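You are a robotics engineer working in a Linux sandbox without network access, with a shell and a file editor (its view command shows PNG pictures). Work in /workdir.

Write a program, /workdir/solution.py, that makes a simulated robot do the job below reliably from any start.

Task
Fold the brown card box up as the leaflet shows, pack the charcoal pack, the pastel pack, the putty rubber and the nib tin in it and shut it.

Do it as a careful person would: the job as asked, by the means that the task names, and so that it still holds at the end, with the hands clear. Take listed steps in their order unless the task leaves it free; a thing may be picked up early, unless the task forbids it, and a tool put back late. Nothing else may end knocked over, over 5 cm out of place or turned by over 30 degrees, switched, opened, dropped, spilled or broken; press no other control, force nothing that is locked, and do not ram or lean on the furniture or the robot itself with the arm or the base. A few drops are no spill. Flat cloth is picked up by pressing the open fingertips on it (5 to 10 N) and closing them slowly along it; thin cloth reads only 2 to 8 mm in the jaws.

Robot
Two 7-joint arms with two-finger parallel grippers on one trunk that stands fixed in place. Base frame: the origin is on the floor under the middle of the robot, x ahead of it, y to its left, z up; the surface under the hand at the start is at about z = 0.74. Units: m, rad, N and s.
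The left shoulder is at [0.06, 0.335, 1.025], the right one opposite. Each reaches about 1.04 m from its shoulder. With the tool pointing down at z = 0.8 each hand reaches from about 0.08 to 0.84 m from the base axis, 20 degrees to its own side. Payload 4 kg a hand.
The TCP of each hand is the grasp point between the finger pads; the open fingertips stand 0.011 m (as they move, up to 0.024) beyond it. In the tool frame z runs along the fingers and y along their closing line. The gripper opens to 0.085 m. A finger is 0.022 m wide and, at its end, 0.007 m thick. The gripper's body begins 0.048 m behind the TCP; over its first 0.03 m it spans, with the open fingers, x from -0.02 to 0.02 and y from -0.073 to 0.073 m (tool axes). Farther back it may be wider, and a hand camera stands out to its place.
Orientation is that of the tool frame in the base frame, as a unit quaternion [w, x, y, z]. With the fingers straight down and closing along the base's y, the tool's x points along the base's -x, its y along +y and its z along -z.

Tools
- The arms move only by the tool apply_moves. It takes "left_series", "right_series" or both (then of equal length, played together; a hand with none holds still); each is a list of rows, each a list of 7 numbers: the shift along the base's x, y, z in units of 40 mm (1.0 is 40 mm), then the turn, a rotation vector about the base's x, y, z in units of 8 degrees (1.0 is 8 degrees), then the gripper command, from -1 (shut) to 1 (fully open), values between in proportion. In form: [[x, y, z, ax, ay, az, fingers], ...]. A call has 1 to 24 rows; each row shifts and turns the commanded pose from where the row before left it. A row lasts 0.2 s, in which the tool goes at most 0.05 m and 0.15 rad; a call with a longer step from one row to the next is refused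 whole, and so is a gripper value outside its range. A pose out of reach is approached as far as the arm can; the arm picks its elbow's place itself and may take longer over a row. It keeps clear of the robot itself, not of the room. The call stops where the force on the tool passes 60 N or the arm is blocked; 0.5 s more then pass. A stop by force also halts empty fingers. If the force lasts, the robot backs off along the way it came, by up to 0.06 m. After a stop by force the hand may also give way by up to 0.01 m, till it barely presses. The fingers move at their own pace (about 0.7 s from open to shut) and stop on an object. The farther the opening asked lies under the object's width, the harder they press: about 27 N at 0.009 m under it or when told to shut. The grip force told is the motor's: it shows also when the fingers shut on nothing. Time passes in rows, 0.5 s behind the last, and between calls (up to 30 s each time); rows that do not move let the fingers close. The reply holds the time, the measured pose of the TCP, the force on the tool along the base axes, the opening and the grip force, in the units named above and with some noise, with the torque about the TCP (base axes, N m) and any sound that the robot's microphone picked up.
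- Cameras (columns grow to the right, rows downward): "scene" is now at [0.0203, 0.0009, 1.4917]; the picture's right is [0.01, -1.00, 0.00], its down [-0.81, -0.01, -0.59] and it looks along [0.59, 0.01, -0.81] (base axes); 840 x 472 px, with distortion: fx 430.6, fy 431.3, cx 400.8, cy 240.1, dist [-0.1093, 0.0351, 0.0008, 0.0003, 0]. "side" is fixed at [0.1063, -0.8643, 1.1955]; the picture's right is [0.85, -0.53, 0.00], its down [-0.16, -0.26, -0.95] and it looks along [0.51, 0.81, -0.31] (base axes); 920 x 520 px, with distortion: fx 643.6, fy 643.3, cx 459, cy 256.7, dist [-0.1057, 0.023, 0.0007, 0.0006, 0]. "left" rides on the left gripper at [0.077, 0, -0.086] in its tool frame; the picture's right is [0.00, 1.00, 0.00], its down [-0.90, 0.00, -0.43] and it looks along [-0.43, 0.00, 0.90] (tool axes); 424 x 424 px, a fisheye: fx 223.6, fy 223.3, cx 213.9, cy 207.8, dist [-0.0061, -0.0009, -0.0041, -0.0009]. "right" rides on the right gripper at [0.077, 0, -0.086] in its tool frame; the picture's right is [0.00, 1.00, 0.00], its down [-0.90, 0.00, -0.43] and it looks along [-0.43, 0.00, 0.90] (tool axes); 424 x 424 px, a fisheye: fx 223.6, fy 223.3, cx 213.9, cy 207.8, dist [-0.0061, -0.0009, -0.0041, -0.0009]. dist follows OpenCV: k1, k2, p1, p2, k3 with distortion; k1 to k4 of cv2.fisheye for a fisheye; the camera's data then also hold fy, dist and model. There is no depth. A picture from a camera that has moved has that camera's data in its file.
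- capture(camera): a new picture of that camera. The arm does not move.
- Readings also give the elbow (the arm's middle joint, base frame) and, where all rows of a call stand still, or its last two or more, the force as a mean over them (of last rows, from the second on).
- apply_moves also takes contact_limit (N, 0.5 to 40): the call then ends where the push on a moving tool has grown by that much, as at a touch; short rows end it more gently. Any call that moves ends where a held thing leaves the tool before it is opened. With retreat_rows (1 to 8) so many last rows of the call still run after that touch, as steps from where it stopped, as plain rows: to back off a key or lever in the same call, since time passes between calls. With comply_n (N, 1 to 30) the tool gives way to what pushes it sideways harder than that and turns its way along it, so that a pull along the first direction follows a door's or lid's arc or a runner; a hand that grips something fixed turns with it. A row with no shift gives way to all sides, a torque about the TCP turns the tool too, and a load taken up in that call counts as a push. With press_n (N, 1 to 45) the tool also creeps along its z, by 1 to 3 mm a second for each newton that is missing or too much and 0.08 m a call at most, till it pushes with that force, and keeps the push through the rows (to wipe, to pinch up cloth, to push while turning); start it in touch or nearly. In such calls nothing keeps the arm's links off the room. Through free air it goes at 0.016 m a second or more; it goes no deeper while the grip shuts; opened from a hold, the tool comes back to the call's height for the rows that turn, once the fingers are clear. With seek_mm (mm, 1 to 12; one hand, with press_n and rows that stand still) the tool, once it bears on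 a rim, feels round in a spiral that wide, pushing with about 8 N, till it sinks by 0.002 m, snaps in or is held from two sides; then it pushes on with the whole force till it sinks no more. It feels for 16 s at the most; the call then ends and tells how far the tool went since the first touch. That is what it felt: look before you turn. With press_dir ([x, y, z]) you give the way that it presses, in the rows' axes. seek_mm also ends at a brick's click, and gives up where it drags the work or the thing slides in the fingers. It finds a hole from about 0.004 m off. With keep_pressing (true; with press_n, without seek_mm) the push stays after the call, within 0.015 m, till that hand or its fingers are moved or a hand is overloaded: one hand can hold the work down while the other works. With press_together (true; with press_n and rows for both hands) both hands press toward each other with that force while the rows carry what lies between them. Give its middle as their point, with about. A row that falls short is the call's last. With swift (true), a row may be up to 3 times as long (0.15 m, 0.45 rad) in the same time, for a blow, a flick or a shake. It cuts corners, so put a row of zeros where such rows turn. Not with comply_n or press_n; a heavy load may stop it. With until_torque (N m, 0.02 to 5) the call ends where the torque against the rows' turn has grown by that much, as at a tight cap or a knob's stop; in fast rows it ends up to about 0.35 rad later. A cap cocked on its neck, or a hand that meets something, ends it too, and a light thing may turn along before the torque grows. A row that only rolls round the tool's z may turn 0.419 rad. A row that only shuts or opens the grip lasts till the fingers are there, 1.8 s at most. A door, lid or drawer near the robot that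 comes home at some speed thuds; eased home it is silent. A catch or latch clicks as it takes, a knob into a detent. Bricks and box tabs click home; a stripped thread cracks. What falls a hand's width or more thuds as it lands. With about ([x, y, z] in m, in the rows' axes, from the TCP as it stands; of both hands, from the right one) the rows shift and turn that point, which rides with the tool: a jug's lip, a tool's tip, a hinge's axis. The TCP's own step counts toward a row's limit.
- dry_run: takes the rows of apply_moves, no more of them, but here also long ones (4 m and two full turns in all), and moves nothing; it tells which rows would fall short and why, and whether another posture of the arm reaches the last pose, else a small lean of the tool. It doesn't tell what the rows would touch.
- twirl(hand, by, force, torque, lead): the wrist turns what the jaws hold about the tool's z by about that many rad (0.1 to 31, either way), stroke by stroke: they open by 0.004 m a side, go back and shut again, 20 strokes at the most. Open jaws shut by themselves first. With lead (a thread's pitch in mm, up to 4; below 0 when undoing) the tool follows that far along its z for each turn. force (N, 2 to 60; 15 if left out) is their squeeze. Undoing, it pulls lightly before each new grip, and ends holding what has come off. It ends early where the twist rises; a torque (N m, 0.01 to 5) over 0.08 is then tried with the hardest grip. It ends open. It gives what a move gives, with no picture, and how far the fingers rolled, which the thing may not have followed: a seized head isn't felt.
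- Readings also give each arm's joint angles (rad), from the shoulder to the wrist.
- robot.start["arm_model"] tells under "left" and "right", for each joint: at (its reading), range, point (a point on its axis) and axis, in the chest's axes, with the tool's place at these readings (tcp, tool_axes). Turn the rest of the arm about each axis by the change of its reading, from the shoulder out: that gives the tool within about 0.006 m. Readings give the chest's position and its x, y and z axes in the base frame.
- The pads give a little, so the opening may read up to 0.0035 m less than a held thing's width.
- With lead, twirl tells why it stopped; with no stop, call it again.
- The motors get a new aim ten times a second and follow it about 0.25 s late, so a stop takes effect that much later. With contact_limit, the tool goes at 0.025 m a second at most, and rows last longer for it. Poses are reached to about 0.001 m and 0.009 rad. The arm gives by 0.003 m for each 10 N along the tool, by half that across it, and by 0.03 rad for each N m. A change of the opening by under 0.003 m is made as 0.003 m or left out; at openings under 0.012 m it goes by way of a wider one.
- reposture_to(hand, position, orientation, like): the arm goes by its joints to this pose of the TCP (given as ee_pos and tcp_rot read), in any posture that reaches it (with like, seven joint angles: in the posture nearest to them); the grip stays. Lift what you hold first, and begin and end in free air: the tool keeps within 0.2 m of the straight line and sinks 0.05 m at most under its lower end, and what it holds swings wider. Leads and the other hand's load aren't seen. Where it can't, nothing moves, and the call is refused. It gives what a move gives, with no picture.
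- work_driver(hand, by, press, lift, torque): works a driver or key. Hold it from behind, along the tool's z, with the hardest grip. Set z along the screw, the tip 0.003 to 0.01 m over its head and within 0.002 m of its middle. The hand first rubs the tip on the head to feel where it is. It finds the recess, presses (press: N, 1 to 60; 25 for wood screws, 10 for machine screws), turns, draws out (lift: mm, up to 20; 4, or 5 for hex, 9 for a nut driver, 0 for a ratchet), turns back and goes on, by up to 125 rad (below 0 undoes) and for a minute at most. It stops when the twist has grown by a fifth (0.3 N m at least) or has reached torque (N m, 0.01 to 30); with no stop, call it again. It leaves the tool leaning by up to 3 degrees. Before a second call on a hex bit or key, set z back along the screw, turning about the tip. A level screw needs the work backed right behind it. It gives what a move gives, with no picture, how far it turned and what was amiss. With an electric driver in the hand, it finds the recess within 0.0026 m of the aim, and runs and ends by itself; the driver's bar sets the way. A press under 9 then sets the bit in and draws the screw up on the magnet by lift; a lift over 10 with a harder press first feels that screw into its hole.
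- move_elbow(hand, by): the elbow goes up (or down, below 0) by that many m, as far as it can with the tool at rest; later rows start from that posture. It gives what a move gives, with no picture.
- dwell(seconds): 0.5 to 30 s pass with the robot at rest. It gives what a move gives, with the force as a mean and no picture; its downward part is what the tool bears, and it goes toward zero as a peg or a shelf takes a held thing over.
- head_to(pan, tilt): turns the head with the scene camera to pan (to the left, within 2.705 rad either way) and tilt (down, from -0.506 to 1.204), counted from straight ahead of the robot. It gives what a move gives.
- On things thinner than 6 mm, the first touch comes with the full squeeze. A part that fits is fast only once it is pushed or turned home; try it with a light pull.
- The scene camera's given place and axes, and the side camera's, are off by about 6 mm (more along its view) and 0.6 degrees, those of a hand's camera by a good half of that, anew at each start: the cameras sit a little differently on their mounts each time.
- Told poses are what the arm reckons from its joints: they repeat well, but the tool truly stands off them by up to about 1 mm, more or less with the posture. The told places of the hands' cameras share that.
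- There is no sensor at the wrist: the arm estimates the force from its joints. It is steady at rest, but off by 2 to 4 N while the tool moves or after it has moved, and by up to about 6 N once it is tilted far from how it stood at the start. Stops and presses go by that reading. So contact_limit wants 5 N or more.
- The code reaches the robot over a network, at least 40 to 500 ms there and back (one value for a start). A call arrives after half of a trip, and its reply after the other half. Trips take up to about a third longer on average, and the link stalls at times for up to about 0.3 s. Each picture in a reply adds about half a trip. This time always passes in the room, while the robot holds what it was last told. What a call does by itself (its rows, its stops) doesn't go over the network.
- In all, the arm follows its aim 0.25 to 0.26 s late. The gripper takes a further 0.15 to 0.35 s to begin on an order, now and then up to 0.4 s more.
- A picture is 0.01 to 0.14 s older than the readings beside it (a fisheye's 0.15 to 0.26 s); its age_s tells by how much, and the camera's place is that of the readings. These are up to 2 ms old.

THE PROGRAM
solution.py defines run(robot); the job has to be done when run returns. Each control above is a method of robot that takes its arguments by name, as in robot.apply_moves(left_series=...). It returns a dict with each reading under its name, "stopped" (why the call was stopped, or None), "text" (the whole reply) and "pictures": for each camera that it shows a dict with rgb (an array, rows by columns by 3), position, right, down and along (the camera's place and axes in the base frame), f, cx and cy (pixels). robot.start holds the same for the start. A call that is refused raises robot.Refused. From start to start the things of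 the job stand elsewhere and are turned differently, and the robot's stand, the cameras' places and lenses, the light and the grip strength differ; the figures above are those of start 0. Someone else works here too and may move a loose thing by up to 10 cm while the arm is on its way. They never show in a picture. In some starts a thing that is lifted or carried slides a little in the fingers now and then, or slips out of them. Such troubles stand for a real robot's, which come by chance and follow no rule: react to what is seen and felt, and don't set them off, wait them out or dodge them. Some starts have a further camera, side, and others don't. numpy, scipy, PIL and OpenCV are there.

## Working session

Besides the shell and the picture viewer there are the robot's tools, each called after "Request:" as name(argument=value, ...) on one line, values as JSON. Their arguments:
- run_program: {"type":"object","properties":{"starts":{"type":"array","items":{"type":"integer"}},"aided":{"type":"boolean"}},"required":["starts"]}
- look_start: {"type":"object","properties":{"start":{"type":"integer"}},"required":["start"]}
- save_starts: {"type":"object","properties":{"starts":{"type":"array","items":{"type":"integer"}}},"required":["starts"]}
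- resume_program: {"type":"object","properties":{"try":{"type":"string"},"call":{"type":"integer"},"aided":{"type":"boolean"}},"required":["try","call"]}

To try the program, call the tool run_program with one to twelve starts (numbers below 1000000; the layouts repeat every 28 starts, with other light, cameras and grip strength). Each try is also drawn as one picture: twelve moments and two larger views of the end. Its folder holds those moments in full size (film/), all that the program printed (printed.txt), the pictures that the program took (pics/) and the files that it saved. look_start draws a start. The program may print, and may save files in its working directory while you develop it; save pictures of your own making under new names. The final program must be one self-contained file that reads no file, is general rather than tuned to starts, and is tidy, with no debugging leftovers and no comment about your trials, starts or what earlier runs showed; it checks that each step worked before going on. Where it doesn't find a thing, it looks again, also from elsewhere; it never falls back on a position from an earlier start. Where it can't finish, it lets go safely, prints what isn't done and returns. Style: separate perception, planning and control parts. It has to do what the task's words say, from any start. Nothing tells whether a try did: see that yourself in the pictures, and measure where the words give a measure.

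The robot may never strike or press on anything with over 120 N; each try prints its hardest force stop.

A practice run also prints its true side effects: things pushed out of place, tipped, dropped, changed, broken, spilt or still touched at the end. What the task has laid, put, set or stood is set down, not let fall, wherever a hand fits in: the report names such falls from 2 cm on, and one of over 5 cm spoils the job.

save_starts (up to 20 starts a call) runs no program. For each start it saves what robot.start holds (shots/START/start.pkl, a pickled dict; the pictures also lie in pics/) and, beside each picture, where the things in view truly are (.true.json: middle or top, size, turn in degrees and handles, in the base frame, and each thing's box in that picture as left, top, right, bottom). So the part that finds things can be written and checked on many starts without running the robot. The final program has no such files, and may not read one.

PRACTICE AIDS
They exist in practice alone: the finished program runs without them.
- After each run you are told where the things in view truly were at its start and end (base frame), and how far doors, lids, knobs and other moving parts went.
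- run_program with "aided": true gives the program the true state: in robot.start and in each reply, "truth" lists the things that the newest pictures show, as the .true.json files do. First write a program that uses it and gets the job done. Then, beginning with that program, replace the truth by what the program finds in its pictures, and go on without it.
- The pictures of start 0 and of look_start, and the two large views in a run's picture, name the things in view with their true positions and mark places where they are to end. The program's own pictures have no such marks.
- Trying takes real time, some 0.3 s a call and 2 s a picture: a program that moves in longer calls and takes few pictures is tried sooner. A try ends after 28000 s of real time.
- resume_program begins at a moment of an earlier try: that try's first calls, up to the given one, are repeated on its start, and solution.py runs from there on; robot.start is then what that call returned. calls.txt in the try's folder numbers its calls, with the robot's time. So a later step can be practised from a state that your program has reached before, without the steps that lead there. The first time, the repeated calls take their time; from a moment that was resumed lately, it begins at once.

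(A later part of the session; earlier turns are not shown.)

```bash
cd /workdir; ls; wc -l src/*.py; cat src/3_planning.py
```

```text
__pycache__
build.py
cam.py
dev.py
exp.py
kin.py
lib.py
mont.py
old
pics
rec.py
runs
shots
show_truth.py
solution.py
src
start0
steps.py
topall.py
  217 src/1_model.py
  478 src/2_perception.py
  689 src/3_planning.py
  290 src/4_control.py
  252 src/5_job.py
  245 src/dev.py
 2171 total
# ---------------------------------------------------------------------------
# Planning: tool poses and the routines made of them
# ---------------------------------------------------------------------------

class Aim(NamedTuple):
    """A pose of the TCP with an opening of the jaws."""
    pos: np.ndarray
    rot: np.ndarray
    width: float

    def at(self, place):
        return Aim(place.to_table(self.pos), place.rotation() @ self.rot, self.width)

    def moved(self, shift):
        return self._replace(pos=self.pos + shift)


class Stroke(NamedTuple):
    """One move of a routine.

    With `fly`, the hand comes over from its parking place; with `guard`, it stops at a touch.
    With `grips`, its jaws must close on something of at most that thickness; with `holds`,
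    that must stay between them.
    """
    ways: dict
    step: float = 12
    still: int = 0
    pause: float = 0
    press: float = 0
    limit: float = 15
    fly: bool = False
    guard: bool = False
    grips: float = 0
    holds: bool = False


def finger_length(width):
    """How far the fingertips stand beyond the TCP; they swing on links as they open."""
    return 23.8 - 57.15 + np.sqrt(57.15 ** 2 - (width / 2 - 5) ** 2)


def aim(point, width, camera, lean=(0, 0), finger=(0, 0), corner=0):
    """The pose that puts the fingertips at a point.

    The camera stands out toward `camera` and the wrist leans by the vector `lean`.
    With `finger`, the point is on the inner face of the finger on that side; with
    `corner`, it lies that far toward the camera.
    """
    along = turning((-lean[1], lean[0], 0)) @ -UP
    closing = unit(np.cross(along, np.r_[camera, 0]))
    rot = np.column_stack([np.cross(closing, along), closing, along])
    spot = (corner, np.sign(closing[:2] @ finger) * width / 2, finger_length(width))
    return Aim(np.asarray(point, float) - rot @ spot, rot, width)


def placed(routine, place):
    """A routine given in the box frame, brought into the table frame."""
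    return [stroke._replace(ways={hand: [a.at(place) for a in aims]
                                  for hand, aims in stroke.ways.items()})
            for stroke in routine]


def aims_of(routine, hand):
    return [a for stroke in routine for a in stroke.ways.get(hand, [])]


def holding(hand, spot, toward, force, lean=30, width=60, camera_on_top=True):
    """Press the card onto the table and stay, leaning out of the other hand's way."""
    away = heading(toward)

    def at(z):
        return aim((*spot, z), width, -away if camera_on_top else away, away * lean)

    return [Stroke({hand: [at(110)]}, fly=True),
            Stroke({hand: [at(12)]}, guard=True),
            Stroke({hand: [at(12)]}, press=force)]


def creasing(hand, name, top, camera, along=0.0, tilt=25, start=0.0):
    """Bend a panel from `start` to `top` and wait there; it springs back about two fifths.

    A panel that lies flat is first lifted by the friction of a finger on its edge.
    """
    panel = PANELS[name]
    out = panel.outward
    across = np.array([-out[1], out[0]])
    length = ((panel.outline - panel.hinge) @ out).max()

    def at(reach, z, lean=7):
        spot = panel.hinge + across * along + out * reach
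        return aim((*spot, z), 40, across * camera, out * lean, finger=out)

    def behind(angle):
        lean = np.interp(angle, (60, 120), (7, tilt))
        if angle < 85:
            return at(length * cos(angle) + 1.5 * sin(angle) - 5,
                      max(2, length * sin(angle) - 14), lean)
        return at(0.72 * length * cos(angle) - 1.5, 0.72 * length * sin(angle), lean)

    routine = [Stroke({hand: [at(length + 8, 110)]}, fly=True),
               Stroke({hand: [at(length + 8, 10)]}, guard=True)]
    if start < 15:
        grip = length - 14
        arc = [at(grip * cos(a), (length - 3) * sin(a) - 2) for a in range(8, 49, 8)]
        routine += [Stroke({hand: [at(length + 8, -2), at(grip, -2)]}, step=8, still=1, limit=35),
                    Stroke({hand: arc}, step=6, limit=30),
                    Stroke({hand: [at(length + 8, 25), at(length + 8, 2)]}, step=30)]
    clear = length * cos(0.55 * top) + 12
    back = [behind(a) for a in np.arange(top - 15, 0.55 * top, -15)]
    return routine + [
        Stroke({hand: [behind(a) for a in np.linspace(12, top, 16)]}, step=10, pause=8, limit=25),
        Stroke({hand: back + [at(clear, 28, 10), at(clear, 75, 10)]}, step=15)]


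def ear_folding(side, ends):
    """Sweep these ears of a side inward, pinch each against its wall and set the wall upright."""
    sign = SIGN[side]

    def at(x, y, width, z=13, lean=(0, 0)):
        return aim((sign * x, y, z), width, (0, -1), lean, finger=(-sign, 0))

    routine = []
    for end in ends:
        def ear(x, beyond, width, z=13, lean=(0, -8)):
            return at(x, end * (73.2 + beyond), width, z, np.multiply(lean, (sign, end)))

        sweep = [ear(x, beyond, 0, 11, (18, 0)) for x, beyond in ((126, 35), (100, 35), (85, 33), (72, 25))]
        routine += [
            Stroke({side: [ear(126, 35, 0, 85, (18, 0))]}, step=40, fly=not routine),
            Stroke({side: sweep[:1]}, guard=True),
            Stroke({side: sweep[1:] + [ear(68, 15, 0, 11, (6, 3))]}, step=15, limit=11),
            Stroke({side: [ear(53, 15, 34, lean=(3, 3))]}, still=3, limit=9),
            Stroke({side: [ear(64, 15, 50, lean=(0, 3))]}, step=4, still=2, limit=9),
            Stroke({side: [ear(62, 3, 50, lean=(0, -2)), ear(60, -15, 50), ear(62, -35, 50)]}, step=10),
            Stroke({side: [ear(71, -35, 22)]}, step=3, still=2, pause=8),
            Stroke({side: [ear(64, -18, 40), ear(58, -5, 48), ear(56, 22, 52)]}, step=5, limit=10),
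            Stroke({side: [ear(56, 22, 52, 85)]}, step=15, limit=9)]
    return routine + [
        Stroke({side: [at(66, 0, 50, 85)]}, step=25, fly=not routine),
        Stroke({side: [at(66, 0, 50, 25), at(40, 0, 50, 25)]}, step=15, still=4),
        Stroke({side: [at(60, 0, 50, 25), at(60, 0, 50, 80)]}, step=15)]


def at_front(y, z, width, lean=0, finger=0, x=-45):
    """A pose of the right hand for the front wall, leaning out from the box by `lean`."""
    return aim((x, y, z), width, (-1, 0), (0, -lean), finger=(0, finger))


def front_curling():
    """Lift the end of the inner wall by friction, so that a finger fits under it."""
    def edge(out, z, lean=7):
        return at_front(-HALF_DEPTH - out, z, 60, lean, -1, x=0)

    arc = [edge(47 + 40 * cos(a), 47 * sin(a) - 2) for a in range(8, 73, 8)]
    return [Stroke({"right": [edge(109, 110)]}, fly=True),
            Stroke({"right": [edge(109, 10)]}, guard=True),
            Stroke({"right": [edge(109, -2), edge(87, -2)]}, step=8, still=1, limit=35),
            Stroke({"right": arc}, step=8, limit=30),
            Stroke({"right": [edge(90, 45, 10), edge(125, 40, 15)]}, step=30)]


def front_raising(fly=False):
    """Run the shut fingers under the curled wall to raise it, then hook a finger behind it."""
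    ramp = [at_front(-HALF_DEPTH - out, z, 0, lean) for out, z, lean in (
        (85, 8, 40), (76, 18, 38), (66, 38, 30), (49, 58, 15), (26, 70, 5), (0, 72, 5), (-18, 69, 8), (-28, 65, 10))]
    return [Stroke({"right": [at_front(-201, 40, 0, 30)]}, step=30, still=2, fly=fly),
            Stroke({"right": [at_front(-197, 6, 0, 40)]}, step=30),
            Stroke({"right": ramp}, step=10),
            Stroke({"right": [at_front(-47, 65, 46, 10, 1)]}, step=6, still=2),
            Stroke({"right": [at_front(-47, 63, 44, 30, 1)]}, step=8)]


def front_catching():
    """The same for a wall that has been rolled over before and has sprung back."""
    lift = [at_front(y, z, FULL_WIDTH, 48, -1) for y, z in ((-135, 14), (-103, 18), (-92, 27), (-78, 36))]
    return [Stroke({"right": [lift[0].moved((0, -20, 70))]}, fly=True),
            Stroke({"right": lift[:1]}, guard=True),
            Stroke({"right": lift[1:]}, step=8),
            Stroke({"right": [at_front(-78, 36, 42, 38, -1)]}, step=6, still=2)]


def front_rolling():
    """Roll the inner wall down over the ears; the left hand then leaves the floor for the wall's top."""
    roll = [at_front(y, z, width, lean, 1) for y, z, width, lean in (
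        (-46, 52, 37, 20), (-45, 42, 35, 10), (-45, 31, 34, 0))]
    pinch = [at_front(y, z, width, 0, 1) for y, z, width in ((-49, 23, 28), (-55, 21, 21), (-61, 20, 15))]
    rise = aims_of(front_hold(), "left")[0].moved(UP * -20)
    return [Stroke({"right": roll}, step=5, still=1, limit=20),
            Stroke({"right": pinch}, step=2, still=2, limit=30),
            Stroke({"left": [rise, on_wall_top(90).moved((0, 70, 0)), on_wall_top(60)]}, step=25),
            Stroke({"left": [on_wall_top(44)]}, step=5, still=1, limit=40),
            Stroke({"right": [at_front(-70, 22, 6, 0, 1)]}, step=3, still=2, limit=30)]


def on_wall_top(z):
    return aim((58, -72, z), 0, (0, 1), (22, 8))


def tab_pressing(depth):
    """Press on the pinched wall, toward the slots, while the pinching fingers stroke it down."""
    return [Stroke({"right": [at_front(-70, 17 - depth, 6, 0, 1)], "left": [on_wall_top(40 - depth)]},
                   step=2, still=3, limit=55)]


def front_leaving():
    return [Stroke({"right": [at_front(-73, 23, 24)]}, still=2, limit=20),
            Stroke({"right": [at_front(-73, 23, 70), at_front(-73, 90, 70)]}, step=25),
            Stroke({"left": [on_wall_top(90)]}, step=20)]


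def tray_tipping():
    """Fold the back wall by standing the tray up on it, then let the tray spring back."""
    def at(angle, out=149, height=40):
        spot = (0, HALF_DEPTH - out * cos(angle) + height * sin(angle) - 6,
                CARD / 2 + out * sin(angle) + height * cos(angle))
        return aim(spot, 0, (-1, 0), (np.interp(angle, (0, 60), (10, 28)),
                                      np.interp(angle, (0, 60, 90), (-15, -8, -8))))

    return [Stroke({"right": [at(0, 170, 110)]}, fly=True),
            Stroke({"right": [at(0, 167, 38)]}, guard=True),
            Stroke({"right": [at(0)]}, step=8),
            Stroke({"right": [at(a) for a in range(6, 91, 6)]}, step=20, pause=8, limit=30),
            Stroke({"right": [at(a) for a in range(84, 35, -6)] + [at(36, 180)]}, step=20)]


def side_grip(side, camera):
    """The left hand's pose astride a side wall, as a function of height and opening."""
    return lambda z, width: aim((SIGN[side] * HALF_WIDTH, 0, z), width, (0, camera))


def front_grip(tilt=0.0):
    """The same astride the front wall, with the tray tipped by `tilt`."""
    pivot = np.array([0, HALF_DEPTH, CARD / 2])
    tip = turning((-tilt, 0, 0))

    def grip(z, width):
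        level = aim((0, -73.2, z), width, (1, 0), (-0.6 * tilt, 0))
        return Aim(pivot + tip @ (level.pos - pivot), tip @ level.rot, width)

    return grip


def grips_for(box):
    """Where the box can be pinched in its present state."""
    if box.angles["front wall"] > 82:
        return [front_grip()]
    highest = max(box.angles[f"{side} side"] for side in HANDS)
    return [side_grip(side, camera) for side in HANDS for camera in (-1, 1)
            if box.angles[f"{side} side"] > highest - 8]


def pinching(grip):
    return [Stroke({"left": [grip(110, 44)]}, fly=True),
            Stroke({"left": [grip(22, 44)]}, guard=True),
            Stroke({"left": [grip(22, 0)]}, still=3, grips=14)]


def righting(tilt):
    """Take the tipped tray by its front wall and set it down; the lid rises."""
    arc = [front_grip(a)(22, 0) for a in np.linspace(tilt, 0, 12)]
    return pinching(front_grip(tilt)) + [Stroke({"left": arc}, step=15, holds=True)]


def sliding(grip, path):
    """Slide the pinched box along a path of places that begins where it is, and let go."""
    own = [Place(*path[0].to_own((x, y, 0))[:2], yaw - path[0].yaw) for x, y, yaw in path]
    return ([Stroke({"left": [grip(23, 0).at(place) for place in own]}, step=15, holds=True)]
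            + placed([Stroke({"left": [grip(22, 0)]}, still=1),
                      Stroke({"left": [grip(22, 32)]}, still=2),
                      Stroke({"left": [grip(90, 32)]}, step=25)], own[-1]))


def side_hold(side, force, width=60):
    """Hold the floor while the hand on that side works, with the lid pointing away from the robot."""
    return holding(OTHER[side], (-35 * SIGN[side], 0), 90 + 90 * SIGN[side], force, width=width)


def side_poses():
    """All that is done to the sides and ears, to plan where the box lies for it."""
    return [stroke for side in HANDS for stroke in side_hold(side, 32)
            + creasing(side, f"{side} side", 150, -SIGN[side]) + ear_folding(side, (1, -1))]


def front_hold():
    return holding("left", (0, 35), 90, 36, lean=20, width=50, camera_on_top=False)


def front_folding(box):
    """Bring the front wall up and the inner wall down, from however far they are folded."""
    wall, top, inner = (box.angles[name] for name in ("front wall", "wall top", "inner wall"))
    if wall < 25:
        start = front_curling() + front_raising()
    else:
        start = front_raising(fly=True) if wall + top + inner < 105 else front_catching()
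    return front_hold() + start + front_rolling()


def back_hold():
    return holding("left", (0, 106), 90, 25, width=30, camera_on_top=False)


LID_CREASES = {"lid flap": 106, "left lid wing": 156, "right lid wing": 156}


def lid_creasing(name, start=0.0):
    """Crease the flap or a wing of the lid while that lies on the table."""
    top = LID_CREASES[name]
    if name == "lid flap":
        return holding("right", (10, 160), -45, 36, width=50) + creasing("left", name, top, 1, 10, 8, start)
    if name == "left lid wing":
        return holding("right", (30, 195), 0, 36) + creasing("left", name, top, 1, start=start)
    return holding("left", (-10, 195), 180, 36, lean=25) + creasing("right", name, top, -1, start=start)


HOVERING, CARRYING = 110, 62
WIDE, LOOSE, SQUEEZE = 20, 8, -6
GRASP_HEIGHT = 5


class Grasp(NamedTuple):
    """The right hand astride a good.

    `span` is the good's size between the jaws, which come down wider by `play`. The hand leans
    toward its camera by `lean` and passes other things by `room`; `foot` is the height at which
    it touched down beside the good.
    """
    place: Place
    span: float
    play: float = WIDE
    lean: float = 0
    room: float = 0
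    foot: float = 0

    def pose(self, z, play):
        """With the fingertips at this height once they hold, and the jaws wider than the good by `play`."""
        closed = aim((0, 0, z), self.span, (-1, 0), (-self.lean, 0))
        return closed._replace(width=self.span + play).at(self.place)

    def toward(self, goal, z, play):
        """The poses on the way to another place, at this height."""
< truncated lines 369-419 >
...e flap in
    and presses the lid home.
    """
    def front(y, z, lean):
        return aim((0, y, z), 50, (0, 1), (0, -lean), corner=11)

    def rear(y, z, lean, width=0):
        return aim((0, y, z), width, (1, 0), (0, lean), finger=(0, -1))

    def raising(angle, out=9, lower=20):
        return rear(HALF_DEPTH + 190 * cos(angle) + out, 190 * sin(angle) - lower, 15)

    def lid_spot(angle, reach):
        return np.array([HALF_DEPTH - reach * sin(angle), WALL + CARD / 2 + reach * cos(angle)])

    def on_lid(angle, reach, lean, width=0, back=0):
        surface = lid_spot(angle, reach) + heading(angle) * CARD / 2
        return rear(*(surface + heading(-lean) * back), lean, width)

    def on_flap(angle, fold, off=0):
        outward = heading(angle + fold)
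        spot = lid_spot(angle, LID) + heading(angle + fold + 90) * 21 + outward * (CARD / 2 + off)
        return front(*spot, 20)

    swing = [raising(a) for a in np.linspace(back_wall, 90, 8)]
    swing += [on_lid(a, reach, lean, back=6) for a, reach, lean in (
        (10, 120, 25), (20, 120, 25), (30, 115, 28), (40, 110, 28), (50, 100, 28), (58, 85, 28))]
    return [
        Stroke({"right": [front(-105, 110, 38)]}, fly=True),
        Stroke({"right": [front(-92, 42, 38), front(-79, 42, 38)]}, guard=True),
        Stroke({"left": [raising(back_wall, 45, -60)]}, fly=True),
        Stroke({"left": [raising(back_wall, 45)]}, guard=True),
        Stroke({"left": swing[:11]}, step=20, limit=8),
        Stroke({"left": swing[11:12]}, limit=8),
        Stroke({"left": swing[12:]}, limit=8),
        Stroke({"left": [on_lid(58, 85, 20, back=3), on_lid(58, 85, 20, 68, back=3)]}, still=3),
        Stroke({"left": [on_lid(62, 68, 24, 68, back=2), on_lid(68, 52, 31, 68)]}, step=8, still=1),
        Stroke({"left": [on_lid(68, 52, 31, 57)]}, still=2),
        Stroke({"right": [front(-105, 50, 30), front(-105, 95, 20), on_flap(68, 55)]}, step=20),
        Stroke({"right": [on_flap(68, fold) for fold in (70, 85, 97, 106)] + [on_flap(68, 106, -5)]},
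               step=8, still=1),
        Stroke({"right": [on_flap(73, 105, -5), on_flap(78, 104, -5)],
                "left": [on_lid(73, 52, 26, 56), on_lid(78, 52, 21, 56)]}, step=5, still=1, limit=20),
        Stroke({"right": [on_flap(78, 100, 15), front(-110, 90, 20)]}, step=8),
        Stroke({"left": [on_lid(84, 52, 16, 56)]}, step=5, limit=20),
        Stroke({"right": [front(-50, 90, 30)]}, step=20),
        Stroke({"right": [front(-50, 50, 30)]}, guard=True, limit=22, pause=8),
        Stroke({"left": [on_lid(84, 52, 16, 56).moved((0, 5, 30)), on_lid(84, 52, 16, 56).moved((0, 60, 90))]}),
        Stroke({"right": [front(-50, 75, 30)]}, step=8)]


def lid_pressing():
    """Press the lid down until it is level with the walls."""
    top = aim((0, -48, 110), 0, (-1, 0))
    return [Stroke({"right": [top]}, fly=True),
            Stroke({"right": [top.moved(UP * -61)]}, guard=True, limit=22),
            Stroke({"right": [top.moved(UP * -61)]}, still=2, limit=22),
            Stroke({"right": [top.moved(UP * -40)]}, step=8)]


# ---------------------------------------------------------------------------
# Planning: reach, clearance and where on the table to work
# ---------------------------------------------------------------------------

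FULL_WIDTH = 85
SHOULDER = {"left": np.array([60.0, 335, 285]), "right": np.array([60.0, -335, 285])}
WRIST_BEHIND_TCP = 310
REACH = (270, 710)


class Kinematics:
    """One arm's joints, to choose postures that keep the elbow out and the joints free."""

    def __init__(self, start, hand):
        model = start["arm_model"][hand]
        chest = np.array(start["chest axes"]).T
        origin = np.array(start["chest position"]) * 1000 - TABLE
        self.outward = -SIGN[hand]
        self.zero = np.array(model["at"])
        self.low, self.high = np.array(model["range"]).T
        self.low[5] = -0.4  # The wrist stays bent the way it is when parked.
        self.points = np.array(model["point"]) @ chest.T * 1000 + origin
        self.axes = unit(np.array(model["axis"]) @ chest.T)
        self.tcp = chest @ model["tcp"] * 1000 + origin
        self.tool = Rotation.from_matrix(chest @ np.array(model["tool_axes"]).T).as_matrix()

    def forward(self, joints):
        """The TCP's position and rotation, and the elbow's position."""
        turns = Rotation.from_rotvec(self.axes * (joints - self.zero)[:, None]).as_matrix()
        rot, shift, links = np.eye(3), np.zeros(3), []
        for turn, point in zip(turns, self.points):
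            links.append(rot @ point + shift)
            shift = shift + rot @ (point - turn @ point)
            rot = rot @ turn
        return rot @ self.tcp + shift, rot @ self.tool, links[3]

    def solve(self, target, seed):
        def misfit(joints):
            pos, rot, elbow = self.forward(joints)
            room = np.minimum(joints - self.low, self.high - joints)
            return np.r_[(pos - target.pos) * 0.03, (rot - target.rot).ravel() * 6,
                         (elbow[1] * self.outward - 470) * 0.001, np.maximum(0.45 - room, 0)]

        result = least_squares(misfit, seed, bounds=(self.low + 0.02, self.high - 0.02),
                               max_nfev=25, ftol=1e-3)
        return result.x, result.cost

    def posture(self, aims):
        """The joints at the first aim from which all are best followed, and the worst misfit."""
        picks = np.unique(np.linspace(0, len(aims) - 1, 7).astype(int))
        options = []
        for roll in (2.1, 0.0, -2.1):
            first, worst = self.solve(aims[0], np.array([-0.4, 0.8, -1.1, 1.5, 0.7, 1.3, roll]))
            if any(abs(first[6] - other[6]) < 0.5 for other, _ in options):
                continue
            joints = first
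            for index in picks[1:]:
                joints, cost = self.solve(aims[index], joints)
                worst = max(worst, cost)
            options.append((first, worst))
        return min(options, key=lambda option: option[1])


def hand_balls(aims):
    """Balls (x, y, z, radius) that cover the hand and wrist at each of the aims."""
    balls = []
    for pos, rot, width in aims:
        tip = finger_length(width)
        local = [(0, sign * (width / 2 + out), tip - back, radius) for sign in (-1, 1)
                 for out, back, radius in ((0, 9, 10), (4, 28, 12), (14, 50, 19))]
        local += [(0, 42, -65, 27), (0, -42, -65, 27), (0, 0, -95, 42), (77, 0, -90, 28),
                  (42, 0, -160, 42), (0, 0, -150, 45), (0, 0, -230, 48), (0, 0, -WRIST_BEHIND_TCP, 60)]
        local = np.array(local, float)
        balls.append(np.column_stack([local[:, :3] @ rot.T + pos, local[:, 3]]))
    return np.array(balls)


def finger_balls(tool):
    return hand_balls([tool])[0, :6]


def arm_balls(hand, tool, elbow):
    """The same for a whole arm."""
    balls = hand_balls([tool])[0]
    joints = (balls[-1], np.r_[elbow, 70], np.r_[SHOULDER[hand], 75])
    return np.vstack([balls, np.linspace(*joints[:2], 7), np.linspace(*joints[1:], 7)])


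def gap_between(first, second):
    first, second = first.reshape(-1, 1, 4), second.reshape(1, -1, 4)
    return (np.linalg.norm(first[..., :3] - second[..., :3], axis=2) - first[..., 3] - second[..., 3]).min()


class Work:
    """The room that a routine on the box takes, to be judged at any place on the table."""

    def __init__(self, box, routine):
        self.rim = box.rim_points()
        self.floor = box.faces()["floor"]
        self.balls = {hand: hand_balls(aims_of(routine, hand)) for hand in HANDS
                      if aims_of(routine, hand)}

    def margin(self, site, place):
        """The least room to spare in reach, toward the robot and on the table."""
        margins = [site.clearance(place.to_table(self.rim)).min(),
                   place.to_table(self.floor)[:, 0].min() - site.front + 20]
        for hand, balls in self.balls.items():
            centres, radii = place.to_table(balls[..., :3]), balls[..., 3]
            wrists = centres[:, -1]
            reach = np.linalg.norm(wrists - SHOULDER[hand], axis=1)
            margins += [reach.min() - REACH[0], REACH[1] - reach.max(),
                        np.linalg.norm(wrists[:, :2], axis=1).min() - 150,
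                        np.linalg.norm(wrists[:, :2] - SHOULDER[OTHER[hand]][:2], axis=1).min() - 170,
                        (site.clearance(centres - UP * radii[..., None]) - radii).min() + 10]
        return min(margins)


def viewing(hand, spot, camera):
    """The pose that brings the hand's camera over a spot, as far as reach and the leaflet allow."""
    tip = np.minimum(spot[:2] - 77 * heading(camera), (520, 400)) - SHOULDER[hand][:2]
    tip *= min(1, 620 / np.linalg.norm(tip))
    return aim((*(SHOULDER[hand][:2] + tip), 200), FULL_WIDTH, heading(camera))


def best_place(site, box, routine, usual, turns=(0,)):
    """The place near the usual one that leaves the routine the most room."""
    work = Work(box, routine)
    places = [Place(usual.x + dx, usual.y + dy, usual.yaw + turn) for turn in turns
              for dx in range(-60, 91, 10) for dy in range(-90, 71, 10)]

    def merit(place):
        detour = np.hypot(place.x - usual.x, place.y - usual.y) + 2 * abs(place.yaw - usual.yaw)
        return min(work.margin(site, place), 25) - 0.06 * detour

    return max(places, key=merit)


def slide_path(site, box, goal):
    """Places from where the box is to the goal, on a way that keeps clear of other things."""
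    start = np.array(box.place)
    goal = np.r_[goal[:2], start[2] + wrap(goal.yaw - start[2])]
    rim = box.rim_points()

    def path(shift, share):
        via = np.r_[(start[:2] + goal[:2]) / 2 + shift, start[2] + share * (goal[2] - start[2])]
        return [Place(*row) for row in np.vstack([np.linspace(start, via, 7), np.linspace(via, goal, 7)[1:]])]

    def cost(places):
        crowding = sum(max(0, 25 - site.clearance(place.to_table(rim)).min()) ** 2 for place in places)
        overhang = sum(max(0, site.front + 80 - place.x) ** 2 for place in places)
        return crowding + overhang + np.linalg.norm(np.diff(places, axis=0), axis=1).sum()

    return min((path((dx, dy), share) for dx in (0, -40, 40) for dy in (0, 40, 80, 120, -40)
                for share in (0.5, 0.1, 0.9)), key=cost)


def best_stance(site, box):
    """The roomiest way to crease a side where the box lies: side, hand, holding routine, options for `creasing`.

    The holding fingers keep away from the slots in the floor, where they would catch.
    """
    stances = []
    for side, hand, camera, along in product(HANDS, HANDS, (-1, 1), (0, -35, 35)):
        sign = SIGN[side]
        work = creasing(hand, f"{side} side", 150, camera, along)
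        worker = hand_balls(aims_of(work, hand)[::3])
        for swing in (0, -35, 35, -70, 70):
            spot = (-sign * (35 + abs(swing) / 4), max(sign * along, -18))
            hold = holding(OTHER[hand], spot, 90 + 90 * sign + swing, 32)
            holder = hand_balls(aims_of(hold, OTHER[hand])[-1:])
            wrists = box.place.to_table(worker[:, -1, :3]) - box.place.to_table(holder[0, -1, :3])
            margin = min(Work(box, hold + work).margin(site, box.place) + 10, 40,
                         gap_between(worker, holder) + 25, (-SIGN[hand] * wrists[:, 1]).min() - 60)
            merit = margin - 0.1 * abs(swing) - 0.1 * abs(along)
            stances.append((merit, (side, hand, hold, dict(camera=camera, along=along))))
    return max(stances, key=lambda entry: entry[0])[1]


def room_for(site, grasps):
    """The least room that the right hand has at and over these grasps, in reach and toward tall things."""
    balls = hand_balls([grasp.pose(z, grasp.play) for grasp in grasps for z in (10, HOVERING)])
    reach = np.linalg.norm(balls[:, -1, :3] - SHOULDER["right"], axis=1)
    return min(REACH[1] - reach.max(), reach.min() - REACH[0] + 20,
               (site.clearance(balls[..., :3] + UP * 60) - balls[..., 3]).min())


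def gap_to(rim, poses):
    balls = hand_balls(poses)
    return (rim.query(balls[..., :3])[0] - balls[..., 3]).min()


def grasps_of(good, lie):
    """The ways to take a good between the jaws."""
    step = 30 if good.round and lie.is_flat() else 90 if lie.length < 60 or lie.normal[2] > 0.97 else 180
    for turn, shift, play, lean in product(range(-360, 181, step), (0, -8, 8), (WIDE, 12, 5), (0, 20, -20)):
        yaw = lie.place.yaw + turn
        span = max(size for size in good[:3] if size < (lie.length if turn % 180 else lie.width) + 5)
        if -250 < yaw < 35 and span + play <= FULL_WIDTH:
            yield Grasp(Place(*(lie.place[:2] + shift * heading(yaw)), yaw), span, play, lean)


def best_grasp(site, box, good, lie, others):
    """The grasp with most room in reach, toward the box and beside the `others`, given with their places.

    The fingertips have to get down to the good's middle, so what is lower is not in their way.
    """
    rim = KDTree(box.place.to_table(box.rim_points(40)))
    higher = [(other, place) for other, place in others.items() if other.flat_at(place).top > lie.middle]

    def judged(grasp):
        descent = [grasp.pose(lie.middle + z, play) for z in range(-6, 40, 10) for play in (grasp.play, 0)]
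        tips = finger_balls(descent[0])[[0, 3], None, :3] + np.outer((-11, 0, 11), descent[0].rot[:, 0])
        return grasp._replace(room=min(12, gap_to(rim, descent) - CARD / 2,
                                       room_for(site, [grasp, grasp._replace(place=seat_of(good, box))]),
                                       *(other.distance(place, tips).min() - 6 for other, place in higher)))

    def merit(grasp):
        awkward = (0.2 * abs(grasp.lean) + 0.02 * abs(grasp.place.yaw + 70) + 0.3 * abs(grasp.span - good.width)
                   + 0.6 * dist(grasp.place[:2], lie.place[:2]))
        return grasp.room + 4 * min(grasp.room - 1, 0) + 0.5 * grasp.play - awkward

    return max(map(judged, grasps_of(good, lie)), key=merit)


def best_rest(site, box, lie, grasp):
    """Where, and leaning how, the hand lays down a good that leaned or stood, so that it comes to lie flat."""
    forward, _, upward = Place(0, 0, grasp.place.yaw).to_own(lie.normal)
    level = wrap(grasp.lean + np.degrees(np.arctan2(forward, upward)) + 10, 180) - 10
    rim = KDTree(box.place.to_table(box.rim_points()))

    def merit(rest):
        spot = np.array([[rest.place.x, rest.place.y, 0]])
        free = min(site.clearance(spot)[0], rim.query(spot)[0][0], rest.place.x - site.front) - 70
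        margin = min(20, free, room_for(site, [rest, rest._replace(lean=grasp.lean)]),
                     gap_to(rim, [rest.pose(5, WIDE)]))
        return margin - 0.02 * apart(rest.place, grasp.place)

    places = product(range(280, 701, 30), range(-420, 211, 30), range(-225, 1, 45))
    return max((grasp._replace(place=Place(*place), lean=np.clip(level, -45, 25)) for place in places), key=merit)
```

```bash
cd /workdir; cat src/1_model.py; cat /tmp/v5.py; cat /tmp/drop2.py; cat /tmp/sum.sh
```

```text
"""Fold the card box as its leaflet shows, pack the four goods and shut the lid.

Lengths are in mm and angles in degrees. The table frame is the robot's base frame
lowered onto the table top. The box frame has its origin under the middle of the
box's floor, x to the box's right and y toward its lid.
"""
from itertools import product
from math import dist
from typing import NamedTuple

import cv2
import numpy as np
from scipy import ndimage
from scipy.optimize import least_squares
from scipy.spatial import KDTree
from scipy.spatial.transform import Rotation

HANDS = ("left", "right")
OTHER = {"left": "right", "right": "left"}
SIGN = {"left": -1, "right": 1}
TABLE = np.array([0.0, 0.0, 740.0])
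UP = np.array([0.0, 0.0, 1.0])


class Trouble(Exception):
    """A step did not go as planned."""


class Slip(Trouble):
    """What a hand held has left it."""

    def __str__(self):
        return "it slipped out of the fingers"


# ---------------------------------------------------------------------------
# Geometry and the model of the box
# ---------------------------------------------------------------------------

def sin(degrees):
    return np.sin(np.radians(degrees))


def cos(degrees):
    return np.cos(np.radians(degrees))


def heading(degrees):
    return np.array([cos(degrees), sin(degrees)])


def wrap(degrees, period=360):
    return (degrees + period / 2) % period - period / 2


def unit(vector):
    vector = np.asarray(vector, float)
    return vector / np.maximum(np.linalg.norm(vector, axis=-1, keepdims=True), 1e-9)


def turning(vector):
    """The matrix of a rotation vector given in degrees."""
    return Rotation.from_rotvec(np.radians(vector)).as_matrix()


class Place(NamedTuple):
    """Where a thing lies on the table."""
    x: float
    y: float
    yaw: float

    def rotation(self):
        return turning(UP * self.yaw)

    def to_table(self, points):
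        return np.asarray(points) @ self.rotation().T + (self.x, self.y, 0)

    def to_own(self, points):
        return (np.asarray(points) - (self.x, self.y, 0)) @ self.rotation()


def apart(first, second):
    """How far two places of the box differ, at its rim."""
    return np.hypot(first.x - second.x, first.y - second.y) + 2 * abs(wrap(first.yaw - second.yaw))


CARD = 3.0
HALF_WIDTH = 91.5
HALF_DEPTH = 76.6
WALL = 47.0
LID = 142.9


class Panel(NamedTuple):
    """A panel of the flat blank; it folds up about a line through `hinge`."""
    parent: str
    hinge: tuple
    outward: tuple
    outline: list


def blank_panels():
    def band(half, y, far_half, far_y):
        return [(-half, y), (half, y), (far_half, far_y), (-far_half, far_y)]

    panels = {
        "floor": Panel("", (0, 0), (0, 1), band(91.5, -76.6, 91.5, 76.6)),
        "front wall": Panel("floor", (0, -76.6), (0, -1), band(91.5, -76.6, 91.5, -123.5)),
        "wall top": Panel("front wall", (0, -123.5), (0, -1), band(88, -123.5, 88, -130.4)),
        "inner wall": Panel("wall top", (0, -130.4), (0, -1), band(88, -130.4, 87, -177.5)),
        "back wall": Panel("floor", (0, 76.6), (0, 1), band(91.5, 76.6, 91.5, 123.6)),
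        "lid": Panel("back wall", (0, 123.6), (0, 1), band(87, 123.6, 87, 266.5)),
        "lid flap": Panel("lid", (0, 266.5), (0, 1), band(81, 266.5, 72, 304)),
    }
    pairs = {
        "side": Panel("floor", (91.5, 0), (1, 0),
                      [(91.5, -73.2), (138.8, -73.2), (138.8, 73.2), (91.5, 73.2)]),
        "back ear": Panel("side", (116, 73.2), (0, 1),
                          [(94, 73.2), (138, 73.2), (138, 108), (128, 126.4), (94, 126.4)]),
        "front ear": Panel("side", (116, -73.2), (0, -1),
                           [(94, -73.2), (138, -73.2), (138, -114), (128, -131.6), (94, -131.6)]),
        "lid wing": Panel("lid", (87, 200), (1, 0),
                          [(87, 128.5), (100, 135.5), (110, 145), (119, 157.5), (126, 172),
                           (126, 246), (87, 259)]),
    }
    for side, sign in SIGN.items():
        for name, panel in pairs.items():
            mirror = np.array([sign, 1])
            parent = f"{side} side" if panel.parent == "side" else panel.parent
            panels[f"{side} {name}"] = Panel(parent, *(mirror * part for part in panel[1:]))
    return {name: Panel(p.parent, *(np.array(part, float) for part in p[1:]))
            for name, p in panels.items()}


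PANELS = blank_panels()
FLAT = {name: 0.0 for name in PANELS if name != "floor"}


class Box(NamedTuple):
    """The state of the box. Tipped, it lies on back wall and lid with its tray raised."""
    place: Place
    angles: dict
    tipped: bool = False

    def folded(self, angles):
        return self._replace(angles={**self.angles, **angles})

    def frames(self):
        """For each panel, the 4 x 4 map from the flat blank to the box frame."""
        frames = {"floor": np.eye(4)}
        for name, angle in self.angles.items():
            panel = PANELS[name]
            pivot = np.r_[panel.hinge, CARD / 2]
            fold = np.eye(4)
            fold[:3, :3] = turning(np.array([panel.outward[1], -panel.outward[0], 0]) * angle)
            fold[:3, 3] = pivot - fold[:3, :3] @ pivot
            frames[name] = frames[panel.parent] @ fold
        if self.tipped:
            ground = np.linalg.inv(frames["back wall"])
            frames = {name: ground @ frame for name, frame in frames.items()}
        return frames

    def faces(self, height=CARD / 2):
        """For each panel, its corners in the box frame."""
        return {name: PANELS[name].outline @ frame[:3, :2].T + frame[:3, 2] * height + frame[:3, 3]
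                for name, frame in self.frames().items()}

    def rim_points(self, count=4):
        """So many points along each panel edge, in the box frame."""
        return np.vstack([np.linspace(face, np.roll(face, 1, 0), count, endpoint=False).reshape(-1, 3)
                          for face in self.faces().values()])


class Lie(NamedTuple):
    """How a good lies: the rectangle round it seen from above, two of its heights and the way it faces."""
    place: Place
    length: float
    width: float
    middle: float
    top: float
    normal: np.ndarray = UP

    def is_flat(self):
        return self.normal[2] > 0.9


class Good(NamedTuple):
    """A thing to pack: its size, its look and its seat in the box frame."""
    length: float
    width: float
    height: float
    colour: str
    seat: tuple
    round: bool = False

    def distance(self, place, points):
        """How far the points are beside the good when it lies at that place; below zero over it."""
        own = np.abs(place.to_own(points)[..., :2])
        if self.round:
            return np.linalg.norm(own, axis=-1) - self.width / 2
        return (own - (self.length / 2, self.width / 2)).max(-1)

    def corners(self):
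        """Its corners about its middle; a round good counts as twelve-sided."""
        rim = heading(np.arange(0, 360, 30)).T if self.round else product((-1, 1), (-1, 1))
        return np.array([(x, y, z) for x, y in rim for z in (-1, 1)]) * self[:3] / 2

    def flat_at(self, place):
        return Lie(place, self.length, self.width, CARD + self.height / 2, CARD + self.height)


GOODS = {
    "charcoal pack": Good(100, 30, 18, "black", (0, 4)),
    "pastel pack": Good(78, 42, 18, "red", (-50, 4)),
    "putty rubber": Good(42, 32, 17, "blue", (48, -22)),
    "nib tin": Good(43, 43, 18, "cream", (50, 30), round=True),
}
import os; os.environ["OMP_NUM_THREADS"]="1"
import sys,time; sys.path.insert(0,'/workdir')
from rec import *
def place_of(t): return Place(t['centre'][0]*1000,t['centre'][1]*1000,wrap(t['yaw'],180))
mode=sys.argv[1]
for run in sys.argv[2:]:
  seen=set()
  for r in records(run,['find','fallen']):
    if mode=='normal':
        if r.kind!='find': continue
        name=[n for n in GOODS if tuple(GOODS[n])==tuple(r.good)][0]
    else:
        if r.kind!='fallen': continue
        name=r.name
    g=GOODS[name]; T=r.pics[-1].things; t=T[name]; c=np.array(t['centre'])*1000-TABLE
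    own=r.prior.place.to_own(c); key=(r.run,name,tuple((c/6).round()))
    inside=abs(own[0])<125 and abs(own[1])<115
    if key in seen or inside==(mode=='normal'): continue
    site=Site(r.pics[0],r.prior)
    if mode=='normal': lie=g.flat_at(place_of(t))
    else:
        s,lie=fit_good(r.pics,site,g,c[:2]) 
        if s<0.8: continue
    seen.add(key)
    t0=time.time(); gr=best_grasp(site,r.prior,g,lie,{GOODS[n]:place_of(T[n]) for n in GOODS if n!=name})
    d=r.prior.place.to_own((*gr.place[:2],0))-own
    if mode!='normal' or gr.play!=20 or gr.lean or gr.span!=g.width or np.hypot(*d[:2])>1 or gr.room<5:
        print(r.run[4:],name[:6],own.round(),t.get('tilt'),'clear' if lies_clear(g,lie,r.prior) else '','| shift',d[:2].round(),'yaw',round(gr.place.yaw-r.prior.place.yaw),'span',gr.span,'play',gr.play,'lean',gr.lean,'room',round(gr.room,1),round(time.time()-t0,1),flush=True)
  print(run,len(seen))
# ---- drop test --------------------------------------------------------------
RNG = np.random.default_rng()
_put_in = Job.put_in
DROPPED = set()


def put_in(self, good, grasp):
    if good in DROPPED:
        return _put_in(self, good, grasp)
    DROPPED.add(good)
    seat = seat_of(good, self.box)
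    share = RNG.uniform(0, 1) if RNG.random() < 0.5 else RNG.uniform(0.7, 1)
    at = Place(*(np.array(grasp.place) * (1 - share) + np.array(seat) * share))
    grasp = self.carry(grasp, at)
    self.arms.move({"right": [self.arms.aim["right"]._replace(width=grasp.span + 20)]}, still=4)
    self.arms.move({"right": [self.arms.aim["right"].moved((0, 30, 50))]})
    name = [n for n in GOODS if GOODS[n] == good][0]
    t = TH[name]
    log("DROPPED", name[:6], round(share, 2), self.box.place.to_own(np.array(t["centre"]) * 1000 - TABLE), t.get("tilt"))
    raise Slip


Job.put_in = put_in
_print = lambda *a, p=_print: p(*a) if "slipped" not in str(a) else None
cd /workdir; for d in runs/$1_start*; do echo "#### $d"; sed -n '/^# pack/,$p' $d/log.txt | python3 -c "
import sys,re
out=[]
for l in sys.stdin:
    l=l.strip()
    if l.startswith('== pack') or l.startswith('== shut'):
        if out: print(' | '.join(out))
        out=[]
    elif l.startswith('DROPPED'): out=[re.sub(r'\s+',' ',l[8:])]
    elif not out: continue
    elif l.startswith('examine'):
        m=re.search(r'\] (\d\.\d+) .*tilt (\d+) (\w+)',l); out.append('ex%s t%s/%s'%(m[1],m[2],m[3]))
    elif l.startswith('grasp'): out.append('g'+re.sub(r'\s+',' ',l.split('] ')[1]))
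    elif l.startswith('rest'): out.append('aside')
    elif l.startswith('PRINT') and 'test' not in l: out.append(l.split(': ')[-1][-26:].upper())
if out: print(' | '.join(out))
"; done
```

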